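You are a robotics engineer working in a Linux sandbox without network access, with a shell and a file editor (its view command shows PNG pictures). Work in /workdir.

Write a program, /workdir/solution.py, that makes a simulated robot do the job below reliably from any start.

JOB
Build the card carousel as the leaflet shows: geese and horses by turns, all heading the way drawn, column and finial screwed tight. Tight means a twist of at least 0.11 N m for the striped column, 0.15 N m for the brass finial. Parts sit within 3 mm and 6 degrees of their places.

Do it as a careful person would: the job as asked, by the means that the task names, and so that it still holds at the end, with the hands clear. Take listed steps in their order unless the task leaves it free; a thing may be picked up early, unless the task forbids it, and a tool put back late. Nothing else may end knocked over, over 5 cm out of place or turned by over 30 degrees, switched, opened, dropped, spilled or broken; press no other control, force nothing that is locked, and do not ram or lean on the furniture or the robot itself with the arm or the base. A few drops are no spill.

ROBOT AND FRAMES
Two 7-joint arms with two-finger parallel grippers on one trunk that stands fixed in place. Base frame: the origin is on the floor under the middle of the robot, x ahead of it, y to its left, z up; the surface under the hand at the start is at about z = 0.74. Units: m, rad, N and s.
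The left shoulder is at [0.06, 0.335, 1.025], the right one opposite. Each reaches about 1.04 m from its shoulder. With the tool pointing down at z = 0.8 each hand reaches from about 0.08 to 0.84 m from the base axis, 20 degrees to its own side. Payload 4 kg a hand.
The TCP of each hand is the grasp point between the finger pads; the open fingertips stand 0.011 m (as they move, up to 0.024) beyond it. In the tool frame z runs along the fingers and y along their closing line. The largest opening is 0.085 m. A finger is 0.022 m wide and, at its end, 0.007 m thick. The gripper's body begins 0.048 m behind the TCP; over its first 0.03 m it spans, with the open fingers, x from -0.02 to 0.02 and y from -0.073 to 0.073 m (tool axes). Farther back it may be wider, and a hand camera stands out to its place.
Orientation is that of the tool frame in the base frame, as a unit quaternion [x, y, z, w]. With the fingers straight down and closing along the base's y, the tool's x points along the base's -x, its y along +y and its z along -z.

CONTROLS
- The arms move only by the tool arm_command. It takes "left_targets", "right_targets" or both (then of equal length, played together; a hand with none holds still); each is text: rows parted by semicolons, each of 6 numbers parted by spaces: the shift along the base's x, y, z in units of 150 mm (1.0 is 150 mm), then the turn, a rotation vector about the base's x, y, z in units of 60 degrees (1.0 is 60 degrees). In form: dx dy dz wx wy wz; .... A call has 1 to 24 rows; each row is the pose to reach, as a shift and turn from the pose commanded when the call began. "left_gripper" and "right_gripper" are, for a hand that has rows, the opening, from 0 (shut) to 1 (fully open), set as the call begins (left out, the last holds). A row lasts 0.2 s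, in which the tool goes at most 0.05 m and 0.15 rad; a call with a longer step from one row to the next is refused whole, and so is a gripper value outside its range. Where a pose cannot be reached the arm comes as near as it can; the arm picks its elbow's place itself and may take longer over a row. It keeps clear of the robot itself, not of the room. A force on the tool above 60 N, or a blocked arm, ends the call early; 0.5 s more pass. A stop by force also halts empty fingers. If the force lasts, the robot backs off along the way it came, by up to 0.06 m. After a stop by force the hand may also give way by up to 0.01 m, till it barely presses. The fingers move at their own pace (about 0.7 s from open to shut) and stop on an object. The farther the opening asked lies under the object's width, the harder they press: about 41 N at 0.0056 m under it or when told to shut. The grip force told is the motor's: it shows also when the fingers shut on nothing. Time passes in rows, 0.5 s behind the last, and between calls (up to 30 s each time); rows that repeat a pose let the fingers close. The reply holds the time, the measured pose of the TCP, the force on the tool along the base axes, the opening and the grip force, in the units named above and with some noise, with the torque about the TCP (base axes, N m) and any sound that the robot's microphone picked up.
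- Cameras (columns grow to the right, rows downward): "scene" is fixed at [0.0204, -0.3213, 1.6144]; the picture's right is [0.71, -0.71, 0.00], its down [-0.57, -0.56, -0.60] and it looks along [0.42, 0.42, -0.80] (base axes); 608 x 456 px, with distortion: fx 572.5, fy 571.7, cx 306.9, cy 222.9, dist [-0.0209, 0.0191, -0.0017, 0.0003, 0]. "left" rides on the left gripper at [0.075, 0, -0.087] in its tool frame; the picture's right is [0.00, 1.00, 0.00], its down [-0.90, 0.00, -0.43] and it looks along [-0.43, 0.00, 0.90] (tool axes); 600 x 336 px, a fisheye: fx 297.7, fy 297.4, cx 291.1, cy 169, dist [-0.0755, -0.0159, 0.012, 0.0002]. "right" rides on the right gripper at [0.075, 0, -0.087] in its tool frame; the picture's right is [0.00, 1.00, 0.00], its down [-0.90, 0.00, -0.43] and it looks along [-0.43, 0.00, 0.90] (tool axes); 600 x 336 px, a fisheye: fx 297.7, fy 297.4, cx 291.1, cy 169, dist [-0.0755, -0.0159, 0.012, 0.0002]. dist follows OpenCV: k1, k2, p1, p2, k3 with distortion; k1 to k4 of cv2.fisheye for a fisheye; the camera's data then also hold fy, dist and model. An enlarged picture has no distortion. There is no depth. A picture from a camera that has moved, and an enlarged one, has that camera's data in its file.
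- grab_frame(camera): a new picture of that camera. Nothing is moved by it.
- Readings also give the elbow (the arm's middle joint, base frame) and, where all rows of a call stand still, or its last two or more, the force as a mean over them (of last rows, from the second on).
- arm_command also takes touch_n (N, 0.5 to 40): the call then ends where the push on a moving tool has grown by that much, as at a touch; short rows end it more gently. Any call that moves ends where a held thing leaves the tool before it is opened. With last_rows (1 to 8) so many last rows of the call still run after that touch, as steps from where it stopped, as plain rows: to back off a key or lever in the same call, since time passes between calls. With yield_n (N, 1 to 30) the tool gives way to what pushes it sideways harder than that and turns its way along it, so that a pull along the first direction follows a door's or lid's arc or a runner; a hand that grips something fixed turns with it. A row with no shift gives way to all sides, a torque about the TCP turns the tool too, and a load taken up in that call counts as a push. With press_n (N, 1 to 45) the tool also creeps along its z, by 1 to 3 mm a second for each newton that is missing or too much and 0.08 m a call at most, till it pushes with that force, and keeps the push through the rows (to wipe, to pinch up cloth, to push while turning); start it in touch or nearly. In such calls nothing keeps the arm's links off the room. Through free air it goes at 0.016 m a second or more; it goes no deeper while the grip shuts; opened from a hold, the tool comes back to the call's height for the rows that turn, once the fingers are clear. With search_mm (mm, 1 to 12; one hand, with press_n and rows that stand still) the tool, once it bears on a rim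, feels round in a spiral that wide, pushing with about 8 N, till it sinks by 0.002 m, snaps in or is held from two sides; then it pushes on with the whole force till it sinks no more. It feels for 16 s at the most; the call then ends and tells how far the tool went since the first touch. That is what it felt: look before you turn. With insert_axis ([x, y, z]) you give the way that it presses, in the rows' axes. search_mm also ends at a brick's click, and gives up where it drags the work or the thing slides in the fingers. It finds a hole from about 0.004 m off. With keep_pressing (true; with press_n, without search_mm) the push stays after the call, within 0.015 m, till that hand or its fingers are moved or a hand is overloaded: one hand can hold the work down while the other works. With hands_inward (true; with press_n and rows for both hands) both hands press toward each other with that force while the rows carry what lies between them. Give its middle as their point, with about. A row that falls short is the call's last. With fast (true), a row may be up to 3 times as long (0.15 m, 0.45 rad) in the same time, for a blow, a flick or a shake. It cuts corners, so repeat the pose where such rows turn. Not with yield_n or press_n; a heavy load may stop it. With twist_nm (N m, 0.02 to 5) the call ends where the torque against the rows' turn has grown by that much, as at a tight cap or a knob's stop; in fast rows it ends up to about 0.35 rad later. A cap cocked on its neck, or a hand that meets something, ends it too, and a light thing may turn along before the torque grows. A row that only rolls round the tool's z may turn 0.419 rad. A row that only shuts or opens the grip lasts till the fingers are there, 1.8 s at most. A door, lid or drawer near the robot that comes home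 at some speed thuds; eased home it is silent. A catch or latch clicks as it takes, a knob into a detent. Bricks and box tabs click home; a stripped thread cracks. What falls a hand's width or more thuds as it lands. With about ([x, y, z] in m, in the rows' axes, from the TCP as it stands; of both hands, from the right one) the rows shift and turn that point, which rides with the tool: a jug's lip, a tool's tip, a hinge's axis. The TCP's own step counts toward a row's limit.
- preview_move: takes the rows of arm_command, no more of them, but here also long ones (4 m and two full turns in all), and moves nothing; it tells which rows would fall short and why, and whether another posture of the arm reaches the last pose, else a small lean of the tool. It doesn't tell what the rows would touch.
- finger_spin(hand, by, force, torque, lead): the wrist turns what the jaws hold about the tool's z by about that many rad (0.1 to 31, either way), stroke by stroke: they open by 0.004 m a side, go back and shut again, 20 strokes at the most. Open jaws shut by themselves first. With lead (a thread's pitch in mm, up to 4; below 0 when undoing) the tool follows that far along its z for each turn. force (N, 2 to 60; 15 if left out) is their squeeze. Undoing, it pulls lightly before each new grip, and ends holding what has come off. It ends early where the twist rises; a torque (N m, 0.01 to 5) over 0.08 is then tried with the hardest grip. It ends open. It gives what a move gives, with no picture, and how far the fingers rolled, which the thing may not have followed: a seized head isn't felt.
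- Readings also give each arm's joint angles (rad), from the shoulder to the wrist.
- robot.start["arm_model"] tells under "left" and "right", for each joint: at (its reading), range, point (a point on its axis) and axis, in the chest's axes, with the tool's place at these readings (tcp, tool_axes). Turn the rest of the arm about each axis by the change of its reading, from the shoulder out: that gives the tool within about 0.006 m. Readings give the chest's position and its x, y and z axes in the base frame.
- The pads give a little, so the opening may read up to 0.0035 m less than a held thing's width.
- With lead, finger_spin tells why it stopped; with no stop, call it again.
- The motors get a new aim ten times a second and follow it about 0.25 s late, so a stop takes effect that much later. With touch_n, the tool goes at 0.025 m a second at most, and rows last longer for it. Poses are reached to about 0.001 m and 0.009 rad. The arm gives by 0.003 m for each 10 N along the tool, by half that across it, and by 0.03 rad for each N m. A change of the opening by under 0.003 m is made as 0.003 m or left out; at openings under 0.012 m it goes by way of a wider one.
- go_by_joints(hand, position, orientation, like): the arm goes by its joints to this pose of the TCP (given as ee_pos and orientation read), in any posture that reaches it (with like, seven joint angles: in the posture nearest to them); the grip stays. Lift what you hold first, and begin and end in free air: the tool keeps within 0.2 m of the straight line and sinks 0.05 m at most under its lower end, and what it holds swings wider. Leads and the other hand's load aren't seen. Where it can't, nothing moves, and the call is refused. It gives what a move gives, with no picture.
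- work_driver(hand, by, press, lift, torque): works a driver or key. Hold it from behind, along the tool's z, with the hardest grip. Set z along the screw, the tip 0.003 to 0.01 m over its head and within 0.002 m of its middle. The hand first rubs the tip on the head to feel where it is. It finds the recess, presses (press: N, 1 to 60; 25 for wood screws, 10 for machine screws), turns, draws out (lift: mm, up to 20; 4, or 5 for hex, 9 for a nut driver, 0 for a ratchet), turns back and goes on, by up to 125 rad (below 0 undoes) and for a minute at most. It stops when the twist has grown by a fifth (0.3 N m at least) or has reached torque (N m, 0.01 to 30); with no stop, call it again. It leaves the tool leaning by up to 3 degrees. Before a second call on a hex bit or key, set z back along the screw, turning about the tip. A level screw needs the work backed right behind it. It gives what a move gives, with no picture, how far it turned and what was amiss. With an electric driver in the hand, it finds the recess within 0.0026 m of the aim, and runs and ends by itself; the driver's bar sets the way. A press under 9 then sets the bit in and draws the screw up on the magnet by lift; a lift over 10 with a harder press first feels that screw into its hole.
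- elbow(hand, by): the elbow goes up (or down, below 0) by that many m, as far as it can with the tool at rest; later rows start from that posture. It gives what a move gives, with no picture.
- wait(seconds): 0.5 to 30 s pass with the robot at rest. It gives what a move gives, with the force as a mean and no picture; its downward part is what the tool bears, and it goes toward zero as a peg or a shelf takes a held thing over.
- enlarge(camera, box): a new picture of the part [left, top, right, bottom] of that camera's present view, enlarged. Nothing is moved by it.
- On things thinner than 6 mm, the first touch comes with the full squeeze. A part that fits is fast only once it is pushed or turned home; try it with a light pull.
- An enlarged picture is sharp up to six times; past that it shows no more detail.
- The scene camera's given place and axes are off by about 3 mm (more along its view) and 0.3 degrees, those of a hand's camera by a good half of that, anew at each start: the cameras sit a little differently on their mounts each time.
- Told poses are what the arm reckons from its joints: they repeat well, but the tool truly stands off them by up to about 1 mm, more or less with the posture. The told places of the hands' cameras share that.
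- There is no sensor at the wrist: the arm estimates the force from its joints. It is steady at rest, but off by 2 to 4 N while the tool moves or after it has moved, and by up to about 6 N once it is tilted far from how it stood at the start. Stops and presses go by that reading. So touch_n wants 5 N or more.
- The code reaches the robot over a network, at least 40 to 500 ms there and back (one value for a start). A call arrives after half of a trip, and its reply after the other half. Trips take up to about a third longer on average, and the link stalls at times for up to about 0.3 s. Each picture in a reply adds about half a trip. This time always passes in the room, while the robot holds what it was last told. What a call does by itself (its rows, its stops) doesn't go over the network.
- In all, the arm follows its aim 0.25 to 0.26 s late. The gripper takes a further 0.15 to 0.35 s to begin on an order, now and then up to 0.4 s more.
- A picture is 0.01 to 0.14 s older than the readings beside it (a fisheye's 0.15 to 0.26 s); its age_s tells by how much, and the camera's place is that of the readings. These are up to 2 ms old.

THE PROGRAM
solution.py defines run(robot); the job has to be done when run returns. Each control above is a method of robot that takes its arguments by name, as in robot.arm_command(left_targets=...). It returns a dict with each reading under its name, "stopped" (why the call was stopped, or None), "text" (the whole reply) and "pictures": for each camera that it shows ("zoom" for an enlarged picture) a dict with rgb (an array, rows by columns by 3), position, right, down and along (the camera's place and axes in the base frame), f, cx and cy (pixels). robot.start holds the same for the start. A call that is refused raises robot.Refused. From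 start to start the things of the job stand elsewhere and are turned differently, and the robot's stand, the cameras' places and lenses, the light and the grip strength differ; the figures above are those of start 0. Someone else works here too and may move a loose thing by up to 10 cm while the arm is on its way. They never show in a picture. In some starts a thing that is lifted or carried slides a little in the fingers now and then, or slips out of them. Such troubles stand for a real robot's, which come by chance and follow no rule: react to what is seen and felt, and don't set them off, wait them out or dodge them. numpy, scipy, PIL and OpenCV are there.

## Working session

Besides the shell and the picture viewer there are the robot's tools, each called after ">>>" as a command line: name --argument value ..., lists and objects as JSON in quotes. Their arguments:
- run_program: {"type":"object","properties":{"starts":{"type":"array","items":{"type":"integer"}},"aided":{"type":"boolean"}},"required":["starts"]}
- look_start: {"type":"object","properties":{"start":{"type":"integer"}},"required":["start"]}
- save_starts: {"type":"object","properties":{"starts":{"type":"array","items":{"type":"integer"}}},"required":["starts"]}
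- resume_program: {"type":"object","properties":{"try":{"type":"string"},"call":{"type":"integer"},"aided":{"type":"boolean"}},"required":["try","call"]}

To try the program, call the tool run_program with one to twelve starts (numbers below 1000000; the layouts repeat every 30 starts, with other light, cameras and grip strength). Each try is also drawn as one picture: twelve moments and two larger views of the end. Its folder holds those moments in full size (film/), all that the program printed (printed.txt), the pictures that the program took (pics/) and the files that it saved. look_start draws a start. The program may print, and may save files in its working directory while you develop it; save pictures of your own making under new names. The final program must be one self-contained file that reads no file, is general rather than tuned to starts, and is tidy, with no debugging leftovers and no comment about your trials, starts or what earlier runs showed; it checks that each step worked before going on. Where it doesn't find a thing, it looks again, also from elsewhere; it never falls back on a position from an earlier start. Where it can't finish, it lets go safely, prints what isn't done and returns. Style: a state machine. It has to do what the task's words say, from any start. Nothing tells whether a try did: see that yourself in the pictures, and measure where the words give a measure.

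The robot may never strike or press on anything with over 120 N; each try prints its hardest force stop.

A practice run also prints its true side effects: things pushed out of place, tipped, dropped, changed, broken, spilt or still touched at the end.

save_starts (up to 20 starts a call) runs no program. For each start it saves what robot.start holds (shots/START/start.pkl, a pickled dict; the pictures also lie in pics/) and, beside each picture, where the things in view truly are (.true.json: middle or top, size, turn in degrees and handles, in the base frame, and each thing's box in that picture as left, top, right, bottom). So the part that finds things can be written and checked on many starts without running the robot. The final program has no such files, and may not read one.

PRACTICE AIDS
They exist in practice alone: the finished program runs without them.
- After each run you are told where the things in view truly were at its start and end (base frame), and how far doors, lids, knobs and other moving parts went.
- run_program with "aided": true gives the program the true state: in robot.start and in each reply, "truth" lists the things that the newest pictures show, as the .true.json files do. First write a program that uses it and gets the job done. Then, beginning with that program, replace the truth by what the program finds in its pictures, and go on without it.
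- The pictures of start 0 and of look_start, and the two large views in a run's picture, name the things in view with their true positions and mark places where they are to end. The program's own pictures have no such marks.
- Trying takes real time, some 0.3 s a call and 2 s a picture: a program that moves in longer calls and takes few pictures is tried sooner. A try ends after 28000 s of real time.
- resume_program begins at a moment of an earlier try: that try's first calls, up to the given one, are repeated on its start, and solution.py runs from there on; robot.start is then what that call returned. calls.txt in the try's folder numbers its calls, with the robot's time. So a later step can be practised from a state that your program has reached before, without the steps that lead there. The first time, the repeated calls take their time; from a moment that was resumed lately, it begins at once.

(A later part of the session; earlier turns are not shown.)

```bash
cd /workdir && cat src/40_plan.py src/45_eyes.py
```

```text
# ---------------------------------------------------------------- plans

HOVER = 25 * MM
ALOFT = 1.14  # a height at which a hand is well above all that stands on the table


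def cheapest(options, further_cost, confirm, tries=40):
    """Of options (cost, ...), the one whose cost plus its further cost is least and that is confirmed, or None.

    Further costs are worked out only as far as is needed, and so many options are put to the test at the most.
    """
    heap = [(cost, k, False, option) for k, (cost, *option) in enumerate(options)]
    heapify(heap)
    while heap and heap[0][0] < np.inf and tries:
        cost, k, complete, option = heappop(heap)
        if not complete:
            heappush(heap, (cost + further_cost(*option), k, True, option))
        elif confirm(*option):
            return (cost, *option)
        tries -= complete
    return None


def tightness(gap, least, easy):
    """The cost of passing something at this distance."""
    return np.inf if gap < least else 2 * max(0.0, (easy - gap) / (easy - least)) ** 2


def detour(hand, pose):
    return 0.5 * np.linalg.norm(pose.p - hand.pose.p, axis=-1) + 0.04 * turn_between(pose, hand.pose)


def over(tool, opening, top, margin=HOVER):
    """The tool's pose drawn back from a thing with this top, till the fingers are above it by the margin."""
    lowest = tool.point(np.concatenate(finger_surfaces(opening)))[:, 2].min()
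    return tool.shifted((top + margin - lowest) * way_out(tool))


class Pilot:
    """Moves the hands through free air, one at a time and with the other one out of the way."""

    def __init__(self, hands, room):
        self.hands, self.room = hands, room

    def other(self, hand):
        return self.hands[hand is self.hands[0]]

    def bulk(self, hand):
        """Points on the hand and on what it holds, in the tool's axes."""
        points, load = hand_surface(round(hand.width, 3)), self.room.load_of(hand)
        return np.concatenate([points, load.pose(Pose()).point(load.part.kind.surface)]) if load else points

    def reaches(self, hand, pose, *onward):
        """Whether the arm gets to this pose, and from there straight to the onward ones."""
        self.make_ready(hand)
        return any(hand.can_follow(hand.way(hand.pose, pose, straighten=share), *onward) for share in (0, 1))

    def travel(self, hand, goal, opening=None):
        self.make_ready(hand)
        if opening and abs(hand.width - opening) > 2 * MM:
            hand.grip(opening)
        self.go(hand, goal)

    def make_ready(self, hand):
        """Parks the other hand, and this one too if its wrist has flipped over."""
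        self.park(self.other(hand))
        if hand.joints[5] < 0:
            self.park(hand)

    def park(self, hand):
        """Takes the hand to its rest, where there is room to get an arm out of an odd posture."""
        if np.linalg.norm(hand.pose.p - hand.rest.p) > 10 * MM:
            self.go(hand, hand.rest)
        if np.abs(hand.joints - EASY_POSTURE).max() > 1.5:
            hand.swing(hand.rest, EASY_POSTURE)

    def go(self, hand, goal):
        """Up, across and down to the goal."""
        points = self.bulk(hand)
        if min(self.room.gap(goal.shifted(rise * EZ).point(points)) for rise in np.arange(0, 0.1, 0.015)) < 2 * MM:
            raise Trouble(f"no room for the {hand.side} hand")
        route = self.route(hand, goal)
        if not route:
            self.disentangle(hand)
            route = self.route(hand, goal)
        if not route:
            raise Trouble(f"no clear way for the {hand.side} hand")
        way = hand.way(*route)
        if way.p[0, 2] > hand.pose.p[2] + 0.1 * MM:
            hand.move(way[0])
            way = hand.way(hand.pose, *route[1:])
        hand.follow(way)
        if way.p[-1, 2] > goal.p[2] + 0.1 * MM:
            hand.move(goal)

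    def route(self, hand, goal):
        """The arguments of the lowest and straightest way across that is clear and within reach, or None."""
        start, points = hand.pose, self.bulk(hand)
        aside = heading(bearing(goal.p - start.p) + np.pi / 2)
        bows = [(0.0, 0 * EZ, 0), (0.2, 0 * EZ, 1), (0.5, 0.08 * EZ, 1), (0.9, 0.16 * EZ, 1)]
        bows += [(0.2 + 4 * abs(k), k * aside, 0.5) for k in (-0.2, -0.1, 0.1, 0.2)]
        options = [(4 * rise + cost, *(Pose(at_height(p.p, max(p.p[2], min(start.p[2], goal.p[2]) + rise)), p.R)
                                       for p in (start, goal)), bow, straighten)
                   for rise in np.arange(0, 0.3, 0.02) for cost, bow, straighten in bows]

        def further_cost(*option):
            way = hand.way(*option)
            effort = hand.effort(way, 1.3).max()
            clear = effort < np.inf and all(
                pose.point(points)[:, 2].min() > MAT_Z + 10 * MM and self.room.gap(pose.point(points)) > 14 * MM
                for pose in [way[0]] + thinned(way, 0.02, 0.1))
            return 0.3 * effort if clear else np.inf

        choice = cheapest(options, further_cost, lambda *option: hand.can_follow(hand.way(*option), goal))
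        return choice and choice[1:]

    @staticmethod
    def disentangle(hand):
        """Frees an arm that finds no way on from where it is: by the joints it goes aloft, then over its rest."""
        shifts = grid(0.06, 0.12 * EX, 0.12 * EY)
        poses = [Pose(at_height(hand.pose.p + shift, ALOFT), tool_axes(yaw))
                 for shift in shifts for yaw in degrees(0, 360, 45)]
        costs = hand.effort(Pose.stack(poses), 1.3) + 8 * detour(hand, Pose.stack(poses))
        if cheapest(zip(costs, poses), lambda pose: 0, lambda pose: hand.swing(pose, hand.joints)):
            hand.swing(Pose(at_height(hand.rest.p, ALOFT), hand.rest.R), EASY_POSTURE)


class Planner:
    """Chooses hands, grips, places and viewpoints that the arms reach with room to spare."""

    def __init__(self, pilot):
        self.pilot, self.hands, self.room = pilot, pilot.hands, pilot.room
        self.random = np.random.default_rng(0)
        self.doubt = 0.0  # how readily the cheapest choice is passed over

    def choose(self, options, further_cost, confirm):
        return cheapest([(cost - self.doubt * self.random.gumbel(), *option) for cost, *option in options],
                        further_cost, confirm)

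    def access(self, part, pose, grip):
        """The cost of bringing an open hand down to a part at this pose, and away again."""
        on_shaft = not part.kind.foot and level_distance(pose.p, self.room.carousel.p) < 10 * MM
        without = [part] + (self.room.mounted() if on_shaft else [])
        tool = pose @ grip.tool
        points = tool.point(hand_surface(grip.opening))
        if self.room.over_floor(points) < -0.3 * MM:
            return np.inf
        gap = min(self.room.gap(points + rise * way_out(tool), without) for rise in (0, 0.015, 0.035, 0.06))
        bumps = sum(np.linalg.norm(tool.p - bump.p) < 6 * MM and turn_between(tool, bump) < 20 * DEG
                    for bump in self.room.bumps)
        return tightness(gap, 0.5 * MM, 14 * MM) + 2 * MM / (gap + 0.1 * MM) + 2 * bumps

    def place(self, hand, part, grip, places, previews=40):
        """The best of the places (cost, pose) for a part that is held like this, as (cost, pose)."""
        tools = Pose.stack([pose for _, pose in places]) @ grip.tool
        rise = np.clip(part.kind.mouth + 40 * MM - places[0][1].p[2], 0.1 if part.kind in FIGURES else 0.05, 0.1) * EZ
        effort = np.maximum(hand.effort(tools), hand.effort(tools.shifted(rise)))
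        if part.kind.foot:
            effort[tools.R[:, 2, 2] > -np.cos(50 * DEG)] = np.inf  # the camera would be too low to see the seat

        def confirm(pose):
            return not previews or self.pilot.reaches(hand, pose.shifted(rise) @ grip.tool, pose @ grip.tool)

        return cheapest([(cost + e, pose) for (cost, pose), e in zip(places, effort)],
                        lambda pose: self.access(part, pose, grip), confirm, max(previews, 1))

    def transfer(self, part, places):
        """The best way to take a part to one of the places, as (cost, hand, grip); None if there is none."""
        def further_cost(hand, grip):
            cost = self.access(part, part.pose, grip)
            place = cost < np.inf and self.place(hand, part, grip, places, previews=0)
            return cost + place[0] if place else np.inf

        def confirm(hand, grip):
            tool = part.pose @ grip.tool
            return (self.pilot.reaches(hand, over(tool, grip.opening, part.top, 2 * HOVER), tool)
                    and self.place(hand, part, grip, places, previews=3))

        choices = part.kind.lying_grips if part.lying else part.kind.grips
        if not places or not choices:
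            return None
        tools, options = Pose.stack([part.pose @ grip.tool for grip in choices]), []
        for hand in self.hands:
            costs = np.maximum(hand.effort(tools), hand.effort(tools.shifted(0.08 * EZ))) + 0.3 * detour(hand, tools)
            options += [(cost + grip.dislike, hand, grip) for cost, grip in zip(costs, choices)]
        return self.choose(options, further_cost, confirm)

    def way_stations(self, part):
        """Places on the mat for a part that cannot go to its seat in one grip: upright, or else laid handily."""
        kind = part.kind
        spots = [] if kind.foot else self.room.free_spots(part, kind.radius + 30 * MM)[:14]
        places = [(0.02 * k, Pose(spot).spun(yaw)) for k, spot in enumerate(spots) for yaw in degrees(0, 360, 20)]
        for spot in self.room.free_spots(part, kind.size + 20 * MM)[:12] if part.lying else []:
            for pose in [pose for pose in kind.fallen(30 * DEG, (MAT_Z + 2 * MM,)) if pose.lean > 70 * DEG]:
                steep = Pose(spot, tool_axes(bearing(pose.R[:, 2]), -45 * DEG))
                cramped = tightness(self.room.gap(steep.point(hand_surface(20 * MM)), [part]), 4 * MM, 20 * MM)
                effort = min(hand.effort(steep) for hand in self.hands)
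                places.append((2.5 + cramped + effort, pose.shifted(at_height(spot, 0))))
        return places

    def turning(self, parts, angle):
        """The best way to turn one of these mounted parts about the carousel's axis, as (cost, hand, part, grip)."""
        def poses(part, grip):
            tool = part.pose @ grip.tool
            arc = [tool.turned(a * EZ, self.room.carousel.p) for a in np.linspace(0, angle, 9)]
            return [over(tool, grip.opening, part.top)] + arc

        return self.choose([(grip.dislike + hand.effort(Pose.stack(poses(part, grip))).max(), hand, part, grip)
                            for hand in self.hands for part in parts for grip in part.kind.grips
                            if part.kind.foot or not grip.dislike],
                           lambda hand, part, grip: self.access(part, part.pose, grip),
                           lambda hand, part, grip: self.pilot.reaches(hand, *poses(part, grip)))

    def viewpoint(self, hands, target, size, part=None, unlike=None, yaws=degrees(0, 360, 15), tilts=(-15, 0, 12, 25)):
        """The best hand and pose from which to look at the target point, as (cost, hand, pose).

        It suits the part, if one is given, and differs well from the view given as unlike.
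        """
        def further_cost(hand, pose):
            sight_line = line((pose @ CAMERA).p, target, 24)[:-2, 0]
            hidden = 1.0 if part and self.room.gap(sight_line, [part]) < 8 * MM else 0.0
            return hidden + tightness(self.room.gap(pose.point(self.pilot.bulk(hand))), 15 * MM, 30 * MM)

        sight = CAMERA.R @ unit([0, -0.14, 1])
        poses = [Pose(target, tool_axes(yaw, tilt * DEG)) @ Pose(-CAMERA.p - (size + 0.16 + farther) * sight)
                 for yaw in yaws for tilt in tilts for farther in (0, 0.05)]
        stacked = Pose.stack(poses)
        costs = 2 * np.linalg.norm(stacked.p - target, axis=1)
        if part:
            _, across, along = np.abs((stacked.R @ sight) @ part.pose.R).T
            costs += 6 * np.maximum(0, along - np.cos(28 * DEG)) ** 0.5
            if part.kind.period == 2 * np.pi:
                costs += (2 if unlike else 4) * np.maximum(0, 0.6 - across)
        if unlike:
            costs += 30 * np.maximum(0, (stacked.R @ sight) @ unit(target - unlike.eye) - np.cos(35 * DEG))
        return self.choose([(cost, hand, pose) for hand in hands
                            for cost, pose in zip(costs + hand.effort(stacked) + detour(hand, stacked), poses)],
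                           further_cost, self.pilot.reaches)

    def sighting(self, axes, target):
        """A pose from which the target point is seen past the load, with these axes if that can be."""
        hand, points = self.room.load.hand, self.pilot.bulk(self.room.load.hand)
        ahead, aside = (0.03, 0.45) if self.room.load.part.kind.radius > 40 * MM else (-0.12, 0.25)
        poses = [Pose(target, axes).spun(yaw) @ Pose(-CAMERA.p - distance * sight) for yaw in degrees(-90, 91, 30)
                 for sight in unit([(ahead, aside, 1), (ahead, -aside, 1)])
                 for distance in np.arange(0.13, 0.36, 0.015)]
        stacked = Pose.stack(poses)
        costs = (hand.effort(stacked) + 0.3 * detour(hand, stacked) + 1.5 * turn_between(stacked, Pose(R=axes))
                 + 8 * np.linalg.norm((stacked @ CAMERA).p - target, axis=1))
        return self.choose(zip(costs, poses),
                           lambda pose: tightness(self.room.gap(pose.point(points)), 18 * MM, 25 * MM),
                           lambda pose: self.pilot.reaches(hand, pose))

    def station(self, hand, camera, tilt):
        """A pose with the camera at this point, turned as nearly away from the robot as the arm likes."""
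        options = [(0.15 * yaw ** 2, Pose(camera, tool_axes(np.pi + yaw, tilt)) @ Pose(-CAMERA.p))
                   for yaw in degrees(-60, 61, 15)]
        return cheapest(options, hand.effort, lambda pose: self.pilot.reaches(hand, pose))


# ---------------------------------------------------------------- looking

SURVEY_STATIONS = [(0.42, 0.17, 0), (0.42, 0.17, -25), (0.58, 0.17, -30), (0.50, 0.36, -25)]  # x, |y|, tilt
TRACED, GLIMPSED, SEEN, FIGURE_SEEN, WELL_SEEN = 0.25, 0.33, 0.45, 0.58, 0.7  # shares of an outline that lie on edges
ASLANT = 5.5 * DEG  # the lean from which a part does not sit in its place


class Eyes:
    """Looks with the hands' cameras, and keeps up to date where things are thought to be."""

    def __init__(self, planner):
        self.planner, self.pilot, self.hands, self.room = planner, planner.pilot, planner.hands, planner.room
        self.surveys = 0
        self.views = []  # of the last survey, each with the hand that took it

    def overlook(self):
        """Takes whole pictures of the table with the free hands, each time from other places."""
        free = [hand for hand in self.hands if not self.room.load_of(hand)]
        middle = self.room.mat.p[1] if self.room.mat else 0.0
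        elsewhere = middle * EY + 0.04 * min(self.surveys, 1) * heading(2.4 * self.surveys)
        self.surveys, self.views = self.surveys + 1, []
        for hand in free:
            sides = (hand.sense,) if len(free) == 2 else (hand.sense, -0.5 * hand.sense)
            for x, y, tilt in [(x, side * y, tilt) for side in sides for x, y, tilt in SURVEY_STATIONS]:
                choice = self.planner.station(hand, elsewhere + [x, y, 1.12], tilt * DEG)
                if choice:
                    self.pilot.travel(hand, choice[1])
                    if hand.width < FULL_OPENING - 3 * MM:
                        hand.grip(FULL_OPENING)
                    self.views.append((hand, hand.glance()))

    def read_views(self, sought):
        if not self.views:
            raise Trouble("no hand gets a view of the table")
        casts = {hand: colour_cast([view for other, view in self.views if other is hand]) for hand in dict(self.views)}
        for hand, view in self.views:
            view.set_mount(hand.mount_error)
        self.room.read(Survey([view for _, view in self.views], [casts[hand] for hand, _ in self.views]), sought)

    def calibrate(self, hand):
        """Looks at the base from all sides, to learn how the camera sits on this hand."""
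        base, views, poses = self.room.parts[0], [], []
        top = base.pose.point(BASE_HEIGHT * EZ)
        around = bearing(top - SHOULDER[hand.side]) + hand.sense * degrees(40, 321, 56)
        for yaw, tilts in zip(around, 3 * [(0, -15), (25, 12, 0)]):
            choice = self.planner.viewpoint([hand], top, 0.05, yaws=yaw + degrees(-20, 21, 10), tilts=tilts)
            if choice:
                self.pilot.travel(hand, choice[2])
                views.append(hand.look(top, BASE_RADIUS + 12 * MM))
                pose, support = find(views[-1:], base_shape, base.pose, leeway(9, 9, 7, (0.6, 0.6, 0)))
                if support < SEEN:
                    raise Trouble("the base is not where it was seen")
                poses.append(pose)
        if len(views) < 3:
            raise Trouble(f"the {hand.side} hand cannot look at the base from enough sides")
        self.room.move_carousel(Pose(at_height(hand.calibrate(views, base_shape, poses, MAT_Z).p, 0)))

    def from_two_sides(self, part, size):
        """Enlarged pictures of all within this size about a part's middle; a mounted one's carousel is measured too."""
        hands, views = self.hands, []
        while len(views) < 2:
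            choice = self.planner.viewpoint(hands, part.middle, size, part, views and views[0])
            if not choice:
                raise Trouble(f"no hand can look at the {part.kind.name}")
            _, hand, pose = choice
            self.pilot.travel(hand, pose)
            if part.mounted and not views:
                self.locate_carousel(hand)
            hands = [hand]
            views.append(hand.look(part.middle, size + (8 if part.mounted else 20) * MM))
        return views

    @staticmethod
    def fit_best(views, kind, guesses, pose, support):
        """Tries to better a fit from one guess after another, until the part is well seen."""
        for guess, spans in guesses:
            if support < WELL_SEEN:
                found = find(views, kind.shape, guess, spans, guess @ Pose(kind.middle))
                pose, support = found if found[1] > support else (pose, support)
        return pose, support

    @staticmethod
    def fit_freely(views, kind, pose, support):
        """From the best fit of a part as it ought to stand, the same or a clearly better one in any attitude."""
        spans = leeway(4, 4, 5, (8, 8, 6 if kind.period else 0))
        while True:
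            free, free_support = find(views, kind.shape, pose, spans, pose @ Pose(kind.middle))
            if free_support < support + 0.08:
                return pose, support
            pose, support = free, free_support

    def examine(self, part):
        """Measures a loose part that has been spotted; returns whether it is there."""
        kind, views = part.kind, self.from_two_sides(part, part.kind.size)
        pose, support = part.pose, 0.0
        for guesses in (kind.guesses, kind.guesses, kind.second_guesses):
            pose, support = self.fit_best(views, kind, guesses(pose), pose, support)
        pose, support = self.fit_freely(views, kind, pose, support)
        if kind is FLAG and pose.lean > 45 * DEG:
            pose = max(pose, pose.turned(np.pi * pose.R[:, 0], pose.point(PENNANT[1])),
                       key=lambda way_round: fit(views, long_end_shape, way_round, leeway(1, 1), way_round)[1])
        rivals = [fit(views, other.shape, pose, leeway(1, 1, 1), pose)[1] for other in FIGURES
                  if kind in FIGURES and other is not kind]
        is_another = any(np.linalg.norm(pose.point(kind.middle) - other.middle) < 8 * MM
                         for other in self.room.mounted(*FIGURES))
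        if is_another or support < (max(FIGURE_SEEN, *rivals) if rivals else SEEN):
            return False
        part.pose = pose
        self.room.fit_leaflet_behind(part)
        return True

    def inspect(self, part):
        """Where a mounted part truly is; None if it is not seen near its seat."""
        kind, views = part.kind, self.from_two_sides(part, part.kind.size)
        lean = 6 if kind.foot else 0
        spans = leeway(2, 2, 0, (lean, lean if kind is FLAG else 0, 6 if kind.period else 0))
        pose, support = find(views, kind.shape, part.pose, spans, part.pose @ Pose(5 * MM * EZ))
        pose, support = self.fit_freely(views, kind, pose, support)
        return pose if support > GLIMPSED else None

    @staticmethod
    def in_its_seat(views, part):
        """Fits a mounted figure, which may lean as far as its slot lets it."""
        return find(views, part.kind.shape, part.pose, leeway(1, 1, 0, (6, 0, 0)), part.pose @ Pose(5 * MM * EZ))

    def doubtful_figures(self):
        """The mounted figures that are not plainly seen to stand upright."""
        views = self.from_two_sides(self.room.mounted(COLUMN)[0], BASE_RADIUS + 10 * MM)
        fits = {part: self.in_its_seat(views, part) for part in self.room.mounted(*FIGURES)}
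        return [part for part, (pose, support) in fits.items() if support < 0.4 or pose.lean > UPRIGHT]

    def missing_figures(self):
        """The figures that are not seen to stand in their seats from any side, below the canopy."""
        room, views, figures = self.room, [], self.room.mounted(*FIGURES)
        middle, canopy = at_height(room.carousel.p, figures[0].middle[2]), room.mounted(CANOPY)[0]
        for yaw in np.array([50, 90, 130, -50, -90, -130]) * DEG:
            choice = self.planner.viewpoint(self.hands, middle, BASE_RADIUS, yaws=yaw + degrees(-20, 21, 10),
                                            tilts=(45, 35))
            if choice:
                self.pilot.travel(*choice[1:])
                views.append(choice[1].look(middle, BASE_RADIUS + 10 * MM))
                views[-1].blind(canopy.pose.point(CANOPY.surface))
        if not views:
            raise Trouble("no hand can look under the canopy")
        riders = joined(*[moved(part.kind.shape, room.carousel.inverse() @ part.pose) for part in figures])
        room.move_carousel(find(views, riders, room.carousel, leeway(3, 3, 0, (0, 0, 60)))[0])
        return [part for part in figures if not any(self.is_seen_seated(view, part) for view in views)]

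    def is_seen_seated(self, view, part):
        pose, support = self.in_its_seat([view], part)
        return support > SEEN and pose.lean < ASLANT

    def last_look(self, hand, part):
        """Measures once more where a part is, from right above it.

        Of a flat part that is seen edge on, only the place and heading of its plane are measured.
        """
        kind, view = part.kind, hand.look(part.middle, part.kind.size + 12 * MM)
        frame = Pose(part.middle).spun(bearing(hand.pose.R[:, 1]) - np.pi / 2)
        edge_on = kind.foot and abs(dot(hand.pose.R[:, 1], part.pose.R[:, 1])) > 0.7
        spans = leeway(0 if edge_on else 5, 5, 0, (0, 0, 4 if kind.period or part.lying else 0))
        pose, support = find([view], kind.shape, part.pose, spans, frame)
        if support < GLIMPSED:
            raise Trouble(f"the {kind.name} is not where it was seen")
        part.pose = pose

    def look_past_load(self, hand, point, radius):
        view, load = hand.look(point, radius), self.room.load_of(hand)
        if load:
            view.blind(load.pose(view.tool).point(load.part.kind.surface))
        return view

    def locate_carousel(self, hand):
        """Measures where the carousel stands and how its deck is turned."""
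        widest = self.room.widest()
        disc = self.room.carousel.shifted(widest.seat * EZ)
        view = self.look_past_load(hand, disc.point(10 * MM * EZ), CANOPY_RADIUS + 15 * MM)
        spans = leeway(9, 9, 0, (0, 0, 29 if widest is DECK else 0))
        pose, support = find([view], self.room.carousel_shape(), disc, spans)
        if support < TRACED:
            raise Trouble("the carousel is not where it was seen")
        self.room.move_carousel(pose.shifted(-widest.seat * EZ))

    def sight(self, mouth):
        """Looks past the load at the carousel; mouth is where the load must go in, in the carousel's frame."""
        room, load = self.room, self.room.load
        tool = room.carousel @ mouth @ load.grip.tool
        choice = self.planner.sighting(tool.R, at_height(room.carousel.p, mouth.p[2]))
        if not choice:
            raise Trouble(f"the carousel cannot be seen past the {load.part.kind.name}")
        self.pilot.travel(load.hand, choice[1])
        self.locate_carousel(load.hand)
        if load.part.kind not in FIGURES:
            if not self.measure_mouth(self.look_past_load(load.hand, room.carousel.point(mouth.p), 20 * MM), mouth, 3):
                raise Trouble(f"the place for the {load.part.kind.name} is not seen")

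    def measure_mouth(self, view, mouth, span):
        """Corrects the carousel's place by the shaft's tip, hole or slot that the load must meet, if that is seen."""
        due = self.room.carousel @ mouth
        pose, support = find([view], self.room.load.part.kind.socket, due, leeway(span, span))
        if support > 0.5:
            self.room.move_carousel(self.room.carousel.shifted(pose.p - due.p))
        return support > 0.5

    def measure_foot(self, mouth):
        """Measures the foot of a slim load and the mouth below it, from one place."""
        load = self.room.load
        kind, view = load.part.kind, load.hand.look(load.pose().p - 8 * MM * EZ, 25 * MM)
        self.measure_mouth(view, mouth, 1.6)
        if load.edge_on:
            found = find([view], kind.foot, load.pose(view.tool), leeway(12, 2.5), blank=kind.beyond_foot)
            self.note_load(view, *found)
        else:
            self.measure_load()

    def measure_load(self):
        """Measures how the load sits in the fingers."""
        load, kind = self.room.load, self.room.load.part.kind
        view = load.hand.look(load.pose().point(kind.middle), kind.size + 10 * MM)
        pads = view.tool @ Pose(10 * MM * EZ)
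        askew = 4 if kind.foot else 0.6
        found = find([view], kind.shape, load.pose(view.tool), leeway(4, 0.8, 2, (askew, 3, askew - 0.6)), pads)
        if found[1] < WELL_SEEN:
            slid = find([view], kind.shape, load.pose(view.tool), leeway(8, 0.8, 10, (askew, 15, askew - 0.6)), pads)
            found = slid if slid[1] > found[1] + 0.08 else found
        self.note_load(view, *found)

    def note_load(self, view, pose, support):
        if support < GLIMPSED:
            raise Trouble(f"the {self.room.load.part.kind.name} is not seen in the fingers")
        self.room.load.place_at(pose, view.tool)
```

```bash
cd /workdir && ls runs | tail -8; cat runs/074_start104/printed.txt; wc -l runs/074_start104/calls.txt; tail -150 runs/074_start104/calls.txt | cut -c1-220 | head -100; ls runs/074_start104 runs/074_start104/film; ls runs/074_start104/pics | tail -30
```

```text
072_start147
073_start147
074_start100
074_start101
074_start102
074_start103
074_start104
074_start105
MOUNT: the horse does not go into its seat
MOUNT: the horse does not go into its seat
FIND: the horse is not in sight
CHECK: the flag does not sit in its place
PICK: the fingers did not close on the flag
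PICK: the fingers did not close on the flag
PICK: the fingers did not close on the flag
PICK: the fingers did not close on the flag
PICK: the fingers did not close on the flag
PICK: the fingers did not close on the flag
PICK: the fingers did not close on the flag
PICK: the fingers did not close on the flag
PICK: the fingers did not close on the flag
Not done: flag
1850 runs/074_start104/calls.txt
1701 2474.1 s preview_move
1702 2475.9 s arm_command
1703 2476.0 s grab_frame
1704 2476.1 s preview_move
1705 2476.2 s preview_move
1706 2478.0 s arm_command
1707 2478.1 s grab_frame
1708 2478.3 s preview_move
1709 2478.4 s preview_move
1710 2480.7 s arm_command
1711 2480.8 s grab_frame
1712 2485.6 s preview_move
1713 2487.6 s arm_command
1714 2492.4 s go_by_joints
1715 2492.5 s preview_move
1716 2492.6 s preview_move
1717 2497.2 s arm_command
1718 2497.3 s enlarge
1719 2497.4 s preview_move
1720 2497.6 s preview_move
1721 2503.0 s arm_command
1722 2504.0 s arm_command
1723 2504.1 s enlarge
1724 2509.6 s preview_move
1725 2509.7 s preview_move
1726 2511.3 s arm_command
1727 2511.4 s preview_move
1728 2514.2 s arm_command
1729 2514.3 s enlarge
1730 2515.5 s arm_command
1731 2516.7 s arm_command
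1732 2518.1 s arm_command
1733 2519.3 s arm_command
1734 2521.8 s arm_command
1735 2521.8 s preview_move
1736 2522.0 s preview_move
1737 2525.6 s arm_command
1738 2527.2 s arm_command
1739 2527.3 s grab_frame
1740 2527.5 s preview_move
1741 2527.6 s preview_move
1742 2529.7 s arm_command
1743 2529.8 s grab_frame
1744 2529.9 s preview_move
1745 2530.0 s preview_move
1746 2531.8 s arm_command
1747 2531.9 s grab_frame
1748 2532.1 s preview_move
1749 2532.2 s preview_move
1750 2534.4 s arm_command
1751 2534.5 s grab_frame
1752 2534.7 s preview_move
1753 2536.5 s arm_command
1754 2536.6 s preview_move
1755 2536.7 s preview_move
1756 2540.0 s arm_command
1757 2540.1 s grab_frame
1758 2540.3 s preview_move
1759 2540.4 s preview_move
1760 2542.0 s arm_command
1761 2542.1 s grab_frame
1762 2542.2 s preview_move
1763 2542.3 s preview_move
1764 2544.1 s arm_command
1765 2544.2 s grab_frame
1766 2544.3 s preview_move
1767 2544.5 s preview_move
1768 2546.3 s arm_command
1769 2546.4 s grab_frame
1770 2550.7 s preview_move
1771 2553.5 s arm_command
1772 2553.6 s preview_move
1773 2553.7 s preview_move
1774 2557.1 s arm_command
1775 2557.2 s enlarge
1776 2557.3 s preview_move
1777 2557.4 s preview_move
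1778 2561.9 s arm_command
1779 2562.0 s enlarge
1780 2567.7 s preview_move
1781 2567.8 s preview_move
1782 2569.7 s arm_command
1783 2569.8 s preview_move
1784 2571.2 s arm_command
1785 2571.2 s enlarge
1786 2572.4 s arm_command
1787 2573.6 s arm_command
1788 2574.8 s arm_command
1789 2576.5 s arm_command
1790 2578.9 s arm_command
1791 2579.0 s preview_move
1792 2579.1 s preview_move
1793 2582.9 s arm_command
1794 2584.5 s arm_command
1795 2584.6 s grab_frame
1796 2584.7 s preview_move
1797 2584.8 s preview_move
1798 2586.4 s arm_command
1799 2586.5 s grab_frame
1800 2586.7 s preview_move
runs/074_start104:
calls.txt
film
film.png
pics
printed.txt
solution.py

runs/074_start104/film:
00_0s.png
01_50s.png
02_145s.png
03_237s.png
04_390s.png
05_603s.png
06_921s.png
07_1134s.png
08_1398s.png
09_1720s.png
10_2375s.png
11_2655s.png
919_zoom.json
919_zoom.png
924_zoom.json
924_zoom.png
929_zoom.json
929_zoom.png
940_zoom.json
940_zoom.png
945_zoom.json
945_zoom.png
946_zoom.json
946_zoom.png
947_right.json
947_right.png
949_right.json
949_right.png
951_right.json
951_right.png
962_zoom.json
962_zoom.png
963_zoom.json
963_zoom.png
968_zoom.json
968_zoom.png
974_zoom.json
974_zoom.png
979_zoom.json
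979_zoom.png
987_zoom.json
987_zoom.png
```

```bash
cd /workdir && cat tools/devhook.py tools/sol.sh; cat src/20_shapes.py
```

```text
# development wrapper: logs, overlays, resume.
import sys,os,pickle,time,glob,io
sys.path.insert(0,'/workdir/tools')
import lib
from lib import *
np.set_printoptions(precision=1,suppress=True,linewidth=200)
KINDS={k.name:k for k in [BASE]+STEPS}
G=dict(n=0,calls=0,job=None,truth={},t0=time.time(),pics=True,stop=None,previews=0,after=None)
def log(*a):
    with open('log.txt','a') as f: print('[%d %.0fs]'%(G['calls'],time.time()-G['t0']),*a,file=f)
class P(pickle.Pickler):
    def persistent_id(s,o):
        if isinstance(o,Kind): return ('kind',o.name)
        if G['job'] is not None and o is G['job'].link.robot: return ('robot',0)
class U(pickle.Unpickler):
    def persistent_load(s,i): return KINDS[i[1]] if i[0]=='kind' else s.robot
def load(path,robot=None):
    u=U(open(path,'rb')); u.robot=robot; return u.load()
def dump(o,path): P(open(path,'wb')).dump(o)
def draw(v,shape,pose):
    im=np.nan_to_num(getattr(v,'raw',v.rgb)).astype(float); im[np.isnan(v.rgb[...,0])]*=[.6,.6,1.5]
    im=(255*(im.clip(0,255)/255)**.75).astype(np.uint8)[...,::-1].copy()
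    for u in v.project(seen_outline(shape,pose,v)[:,0]): cv2.circle(im,tuple(int(x) for x in np.round(u*8).clip(-1e5,1e5)),9,(255,0,255),-1,cv2.LINE_AA,3)
    return im
def freeze(view):
    v=View.__new__(View); v.__dict__.update(view.__dict__); v.nan=np.packbits(np.isnan(v.rgb[...,0])); v.rgb=None; v.raw=cv2.imencode('.png',v.raw)[1]; return v
def truth_of(kind,near):
    T=[t for t in G.get('last',[]) if t['name'].split()[-1]==kind.name]
    return min(T,key=lambda t:np.linalg.norm(np.array(t['centre'])-near)) if T else None
def tstr(kind,pose):
    m=pose.point(kind.middle); t=truth_of(kind,m)
    return '' if not t else 'TRUE d%s tilt %s yaw %s (est lean %.1f yaw %.0f)'%(((np.array(t['centre'])-m)*1000).round(),t['tilt'],t['yaw'],pose.lean/DEG,pose.yaw/DEG)
def cur():
    j=G['job']; return j.part.kind if j.part else (j.room.to_do()+[FLAG])[0]
def install():
    call0,view0,find0=Link.call,View.__init__,lib.find
    def vinit(s,*a): view0(s,*a); s.raw=s.rgb.astype(np.uint8)
    def find(views,shape,guess,spans,frame=None,blank=None):
        p,s=find0(views,shape,guess,spans,frame,blank); G['n']+=1; who=sys._getframe(1).f_code.co_name; f=guess
        kind=cur(); name='f%03d_%s_%s'%(G['n'],kind.name,who)
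        log('  ',name,'sup %.2f'%s,'p',p.p*1000,'loc',(p.p-f.p)@f.R*1000,'rot',turn_vector(f.R.T@p.R)/DEG,tstr(kind,p) if shape is kind.shape or shape is kind.foot else '')
        if G['pics']:
            cv2.imwrite(name+'.jpg',np.hstack([draw(v,shape,p) for v in views]),[1,88])
            if who!='fit_freely': pickle.dump(([freeze(v) for v in views],f,p,spans,frame,G.get('last')),open(name+'.pkl','wb'))
        return p,s
    def call(s,control,**a):
        if control!='preview_move': G['calls']+=1
        else: G['previews']+=1
        r=call0(s,control,**a); j=G['job']
        if control=='preview_move':
            if 'fall short' in r['text']: log('      preview',sys._getframe(2).f_code.co_name,[l[:150] for l in r['text'].split('\n') if 'fall short' in l])
            return r
        if r.get('pictures'): G['last']=r.get('truth') or []
        for t in r.get('truth') or []: G['truth'].setdefault(t['name'],[]).append((G['calls'],t))
        side='left' if 'left_targets' in a else 'right' if 'right_targets' in a else a.get('hand')
        opts={k:v for k,v in a.items() if 'targets' not in k and k not in('position','orientation','like')}
        extra=[l for l in r['text'].split('\n') if l and not l.startswith(('t:','left_','right_','chest','left joints','right joints','stopped'))] if side else []
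        if side and (opts or r['stopped'] or extra):
            log('     ',side[0],opts,'p',np.array(r[side+'_ee_pos'])*1000,'F',np.array(r[side+'_ft_force']),'Tz %.2f'%r[side+'_ft_torque'][2],'w %.1f g %.0f'%(r[side+'_width']*1000,r[side+'_grasp_force']),(r['stopped'] or '')[:90],[e[:140] for e in extra] or '',[(t['name'][-6:],t['yaw']) for t in r.get('truth') or [] if t['name'][-4:] in('nial','base','lumn')] if j.state is State.SCREW else '')
        if side and j.state in (State.SCREW,State.UNSCREW) and r.get('truth'):
            with open('screw.txt','a') as f: print(G['calls'],list(opts)[:1],np.array(r[side+'_ee_pos'])*1000,np.array(r[side+'_ft_force']),'lean %.1f'%(np.pi-j.hands[side=='right'].pose.lean)if 0 else '',[(t['name'][-4:],[round(c*1000) for c in t['centre']],t['yaw'],t['tilt']) for t in r['truth'] if t['name'][-4:] in('base','lumn') or (t['name'][-4:]=='nial' and cur().name=='finial')],[t['tilt'] for t in r['truth'] if t['name'][-4:] in('oose','orse')],file=f)
        if side and (r[side+'_joint angles'][5]<.15 or control=='go_by_joints'): log('      JOINTS',side,control,np.round(r[side+'_joint angles'],2).tolist())
        if control=='grab_frame' and j.room.load and j.room.load.hand.side==a['camera']:
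            ld=j.room.load; v=View(r['pictures'][a['camera']],ld.hand.mount_error)
            log('      glance foot',(ld.pose(v.tool).p*1000).round(2).tolist())
        if G['after']: G['after'](j,control,a,r)
        return r
    lib.find,Link.call,View.__init__=find,call,vinit
    for st in State:
        if st is State.DONE: continue
        def wrapped(s,f=getattr(Job,st.name.lower()),st=st):
            if s.state is not st: return f(s)
            log('==',st.name,cur().name,s.step,'t=%.0f'%s.link.readings['t'],'previews',G['previews'])
            if st in (State.FIND,State.FINISH) and s.step and G['truth']:
                T=[t for L in G['truth'].values() for c,t in L if c>G['calls']-8]; T={(t['name'],round(bearing(np.array(t['centre'])-s.room.carousel.p)*3/np.pi+.01)*(t['name'][9:12]!='dec')):t for t in T}
                log('   truth',[(t['name'][9:12],round(t['centre'][2]*1000),t['tilt']) for t in T.values() if t['name'][9:12] in('goo','hor','dec') and level_distance(t['centre'],s.room.carousel.p)<.07])
            if G['stop'] and G['stop'](s): return State.DONE
            views=s.eyes.views; s.eyes.views=[] if s.calibrated else views; rd=s.link.readings; s.link.readings=None
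            G['dump']=(G['calls'],G['previews'])
            dump(s,'state_%04d.pkl'%(G['calls']+G['previews'])); s.eyes.views=views; s.link.readings=rd
            try: return f(s)
            except Trouble as t: log('!! TROUBLE',t); raise
        setattr(Job,st.name.lower(),wrapped)
    rv=Eyes.read_views
    def read_views(s,*a):
        j=G['job']
        if G['pics']: pickle.dump([(h.side,v.raw,{k:x for k,x in v.__dict__.items() if k not in('rgb','raw')}) for h,v in s.views],open('views%d.pkl'%s.surveys,'wb'))
        if sum(j.troubles.values()):
            T={(t['name'],tuple(t['centre'])):t for L in G['truth'].values() for c,t in L if c>G['calls']-26}; pickle.dump(list(T.values()),open('truth%d.pkl'%s.surveys,'wb'))
            log('   TRUTH',[(t['centre'],t['yaw'],t['tilt']) for t in T.values() if t['name'].endswith(cur().name)])
        rv(s,*a); log('   mat',s.room.mat.p*1000,round(s.room.mat.yaw/DEG),'leaflet',s.room.leaflet.p*1000,round(s.room.leaflet.yaw/DEG),'; '.join('%s %s'%(p.kind.name,(p.middle*1000).round() if p.pose else None) for p in s.room.parts if not p.mounted or p.kind is BASE))
    Eyes.read_views=read_views
    tr=Planner.transfer
    def transfer(s,part,places):
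        r=tr(s,part,places)
        if r: t=part.pose@r[2].tool; log('   plan %.2f w%.0f o%.0f'%(r[0],r[2].width*1000,r[2].opening*1000),r[1].side,'z',t.R[:,2].round(2).tolist(),'x',t.R[:,0].round(2).tolist())
        return r
    Planner.transfer=transfer
install()
def make(robot,state=None):
    G.update(n=0,calls=0,previews=0,truth={},t0=time.time())
    if state:
        job=load(state,robot); job.link.readings=robot.start; G['calls']=int(state[-8:-4])
    else: job=Job(robot)
    G['job']=job
    if 't' not in robot.start or 'left_ee_pos' not in robot.start: job.link.call('wait',seconds=0.5)
    return job
def run(robot,state=None): make(robot,state).run()
def inject(plans):
    "opens the fingers once, at a random moment of carrying, in the given steps"
    start=int(os.getcwd().split('_start')[-1]); rnd=np.random.default_rng(start); todo={k:rnd.integers(0,4) for k in plans.get(start,[])}; send0=Hand.send
    def send(s,rows,**o):
        j=G['job']; load=j.room.load_of(s)
        if load and not o and len(rows)>2 and j.state in(State.MOUNT,State.RELAY) and j.step in todo and sys._getframe(1).f_code.co_name=='follow':
            todo[j.step]-=1
            if todo[j.step]<0:
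                del todo[j.step]; k=int(rnd.integers(1,len(rows))); send0(s,rows[:k]); log('DROP',load.part.kind.name,load.pose().p*1000)
                more=[np.append(r[:3]-rows[k-1][:3],np.zeros(3)) for r in rows[k:k+3]]
                send0(s,more,**{s.side+'_gripper':load.grip.opening/FULL_OPENING}); s.shift(.02*way_out(s.pose)); s.grip(0)
                return 'the held thing left the tool (injected)'
        return send0(s,rows,**o)
    Hand.send=send
def false_alarm(j):
    "the first look-over reports a horse as missing"
    real=Eyes.missing_figures
    def once(s):
        found=real(s); Eyes.missing_figures=real; log('FAKE ALARM; real:',len(found))
        return found or s.room.mounted(HORSE)[:1]
    Eyes.missing_figures=once
#!/bin/bash
# sol.sh ["RUN/state.pkl ..."] [stop expr] [statement on job j]  -> dev stub (the state is chosen by the start's number)
cd /workdir; bash tools/build.sh
cat > solution.py <<F
import sys,os; sys.path.insert(0,'/workdir/tools')
import devhook
from lib import *
def run(robot):
    devhook.G['stop']=lambda j: ${2:-sum(j.troubles.values())>0}
    start=os.getcwd().split('_start')[-1]
    states=['/workdir/runs/'+s for s in "$1".split() if '_start%s/'%start in s]
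    j=devhook.make(robot,states[0] if states else None)
    ${3:-pass}
    j.run()
F


# ---------------------------------------------------------------- the parts' shapes
# A part's origin is the middle of its foot, and its z points up as it is mounted.

def base_shape(eye):
    return circle(BASE_HEIGHT - BASE_BEVEL, BASE_RADIUS, 120)


def shaft_shape(eye):
    """The tip of the spindle or of the column's rod, with the origin at its end."""
    return np.concatenate([circle(0, TIP_RADIUS, 20), circle(-SHAFT_BEVEL, SHAFT_RADIUS, 20),
                           flanks(eye, SHAFT_RADIUS, -10 * MM, -SHAFT_BEVEL, 8)])


def washer_shape(eye):
    return np.concatenate([circle(WASHER_HEIGHT, WASHER_RADIUS, 40), circle(WASHER_HEIGHT, BORE_RADIUS, 16)])


def slot_shape(eye):
    """A slot in the deck, in the frame of the figure that stands in it."""
    corners = np.array([(1, 1), (-1, 1), (-1, -1), (1, -1), (1, 1)]) * [SLOT_LENGTH / 2, SLOT_WIDTH / 2]
    return polygon(np.column_stack([corners, np.full(5, TAB_LENGTH)]), 2 * MM)


# The figures' seats in the deck's frame: they head anticlockwise, as seen from above.
SEATS = [Pose(SLOT_CIRCLE * heading(angle) + (DECK_HEIGHT - TAB_LENGTH) * EZ).spun(angle + np.pi / 2)
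         for angle in degrees(0, 360, 60)]


def disc_shape(eye):
    """The deck without its slots."""
    hub_top = DECK_HEIGHT + DECK_HUB_HEIGHT
    return np.concatenate([circle(DECK_HEIGHT, DECK_RADIUS, 70), circle(hub_top, DECK_HUB_RADIUS, 24)])


deck_shape = joined(disc_shape, *[moved(slot_shape, seat) for seat in SEATS])


def column_shape(eye):
    tip = COLUMN_HEIGHT + ROD_LENGTH
    hidden = np.clip(-COLUMN_RADIUS * steepness(eye, COLUMN_HEIGHT), 0, 40 * MM)
    return np.concatenate([rim(eye, 0, COLUMN_RADIUS, 12, -1), flanks(eye, COLUMN_RADIUS, 0, COLUMN_HEIGHT, 16),
                           rim(eye, COLUMN_HEIGHT, COLUMN_RADIUS, 12), rim(eye, tip, TIP_RADIUS, 6),
                           flanks(eye, SHAFT_RADIUS, COLUMN_HEIGHT + hidden + 2 * MM, tip - SHAFT_BEVEL, 10)])


def canopy_shape(eye):
    return np.concatenate([circle(CANOPY_RIM, CANOPY_RADIUS, 70), circle(CANOPY_HEIGHT, CANOPY_HUB_RADIUS, 24),
                           circle(CANOPY_HEIGHT, BORE_RADIUS, 12)])


def socket_shape(eye):
    """The finial's top with the hole for the flag, with the origin in the hole's mouth."""
    return np.concatenate([circle(0, FINIAL_TOP_RADIUS, 20), circle(0, FINIAL_BORE, 16)])


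def finial_shape(eye):
    top_seen, narrowing = steepness(eye, FINIAL_HEIGHT) > 0.3, FINIAL_RADIUS - FINIAL_TOP_RADIUS
    return np.concatenate([rim(eye, 0, FINIAL_RADIUS, 14, -1), flanks(eye, FINIAL_RADIUS, 0, FINIAL_WAIST, 6),
                           flanks(eye, FINIAL_RADIUS, FINIAL_WAIST, FINIAL_HEIGHT, 6, narrowing),
                           rim(eye, FINIAL_HEIGHT, FINIAL_TOP_RADIUS, 10),
                           circle(FINIAL_HEIGHT, FINIAL_BORE, 12)[:12 * top_seen]])


def in_plane(*corners):
    """Points in the plane of a flat part, from millimetres along its x and z."""
    return np.array([(x, 0, z) for x, z in corners]) * MM


def card(corners, thickness=3.2 * MM, spacing=2.5 * MM):
    """The shape of a flat piece; its edge runs anticlockwise through the corners, seen from -y."""
    edge = polygon(corners, spacing)

    def shape(eye):
        edge_seen = dot(np.cross(edge[:, 1], -EY), eye - edge[:, 0]) > 0
        return np.concatenate([placed(edge[edge_seen | (eye[1] / face > 1)], Pose(face * EY))
                               for face in (-thickness / 2, thickness / 2)])
    return shape


LOWER_POLE = in_plane((11, 9.6), (11, 14.1), (3.5, 14.1), (3.5, 37))
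lower_pole_shape = joined(card(LOWER_POLE, spacing=1.5 * MM), card(LOWER_POLE[::-1] * [-1, 1, 1], spacing=1.5 * MM))
upper_pole_shape = card(in_plane((3.5, 59), (3.5, 101.1), (-3.5, 101.1), (-3.5, 59)))
GOOSE_BODY = in_plane((-22.9, 58.1), (-19.6, 49.1), (-18.7, 45.1), (-16.3, 41.4), (-10.4, 38.2), (-2.2, 36.9),
                      (5, 38.3), (10.9, 42), (13.3, 46.5), (12.1, 51.2), (15, 58.5), (14.5, 65.2), (17.1, 66.7),
                      (22.9, 67.5), (16, 72.2), (13.4, 73.4), (9, 72), (7.9, 68.8), (8.9, 59.5), (7, 55), (3.6, 56.4),
                      (-3.1, 57.3), (-10.4, 56.2), (-16.3, 53), (-22.9, 58.1))
HORSE_BODY = in_plane((-20.6, 42.1), (-16.5, 47.6), (-13.8, 44.1), (-20.7, 29.3), (-18.4, 27.3), (-13.3, 35.6),
                      (-10.9, 42.9), (-1.9, 41), (8.1, 43.2), (13.9, 40.2), (13.1, 31.8), (15.2, 30.4), (16.7, 31.7),
                      (17.9, 42.2), (12.1, 45.5), (12.9, 48.7), (12.4, 51.8), (15.3, 60.1), (20.7, 57.9), (23.5, 61.2),
                      (21.6, 64), (13.4, 69), (10, 74.2), (9, 67.4), (7.5, 64.7), (4.7, 56.4), (-2.1, 57.1), (-9, 56.5),
                      (-14.4, 54), (-17.3, 54), (-23.2, 44.3), (-20.6, 42.1))


def tab_shape(eye):
    """The foot of a figure, seen edge on."""
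    side = np.sign(eye[0])
    tip = millimetres((5.5, -1.5, 2.5), (5.5, -0.6, 0), (5.5, 0.6, 0), (5.5, 1.5, 2.5)) * [side, 1, 1]
    tip[[0, 3], 0] = 7 * MM * side
    sides = [line(millimetres(11 * side, y, 9.6), millimetres(11 * side, y, 14.1), 5) for y in (-1.6, 1.6)]
    return np.concatenate([polygon(tip, 0.4 * MM)] + sides)


def beyond_tab(eye):
    """Where the sides of a figure seen edge on would run on, past its tab."""
    x = 5.5 * np.sign(eye[0])
    return np.concatenate([line(millimetres(x, y, -1), millimetres(x, y, -5), 5) for y in (-1.5, 1.5)])


PENNANT = in_plane((2.5, 23.9), (25.5, 31.9), (2.5, 39.9))


def flag_shape(eye):
    pennant = card(PENNANT, thickness=1.2 * MM, spacing=2 * MM)
    return np.concatenate([flanks(eye, FLAG_RADIUS, 13 * MM, FLAG_LENGTH - 2 * MM, 14), pennant(eye),
                           facing_arc(eye, FLAG_LENGTH - MM, FLAG_RADIUS, 8, far=eye[2] > FLAG_LENGTH)])


def flag_foot_shape(eye):
    return np.concatenate([flanks(eye, FLAG_RADIUS, 2 * MM, 20 * MM, 10), facing_arc(eye, 1.5 * MM, FLAG_RADIUS, 12)])


def long_end_shape(eye):
    """The stretch by which the flag's pole is longer below the pennant than above it."""
    return flanks(eye, FLAG_RADIUS, 1.5 * MM, 6 * MM, 10)


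def beyond_flag_foot(eye):
    return flanks(eye, FLAG_RADIUS, -6 * MM, -2 * MM, 5)
```

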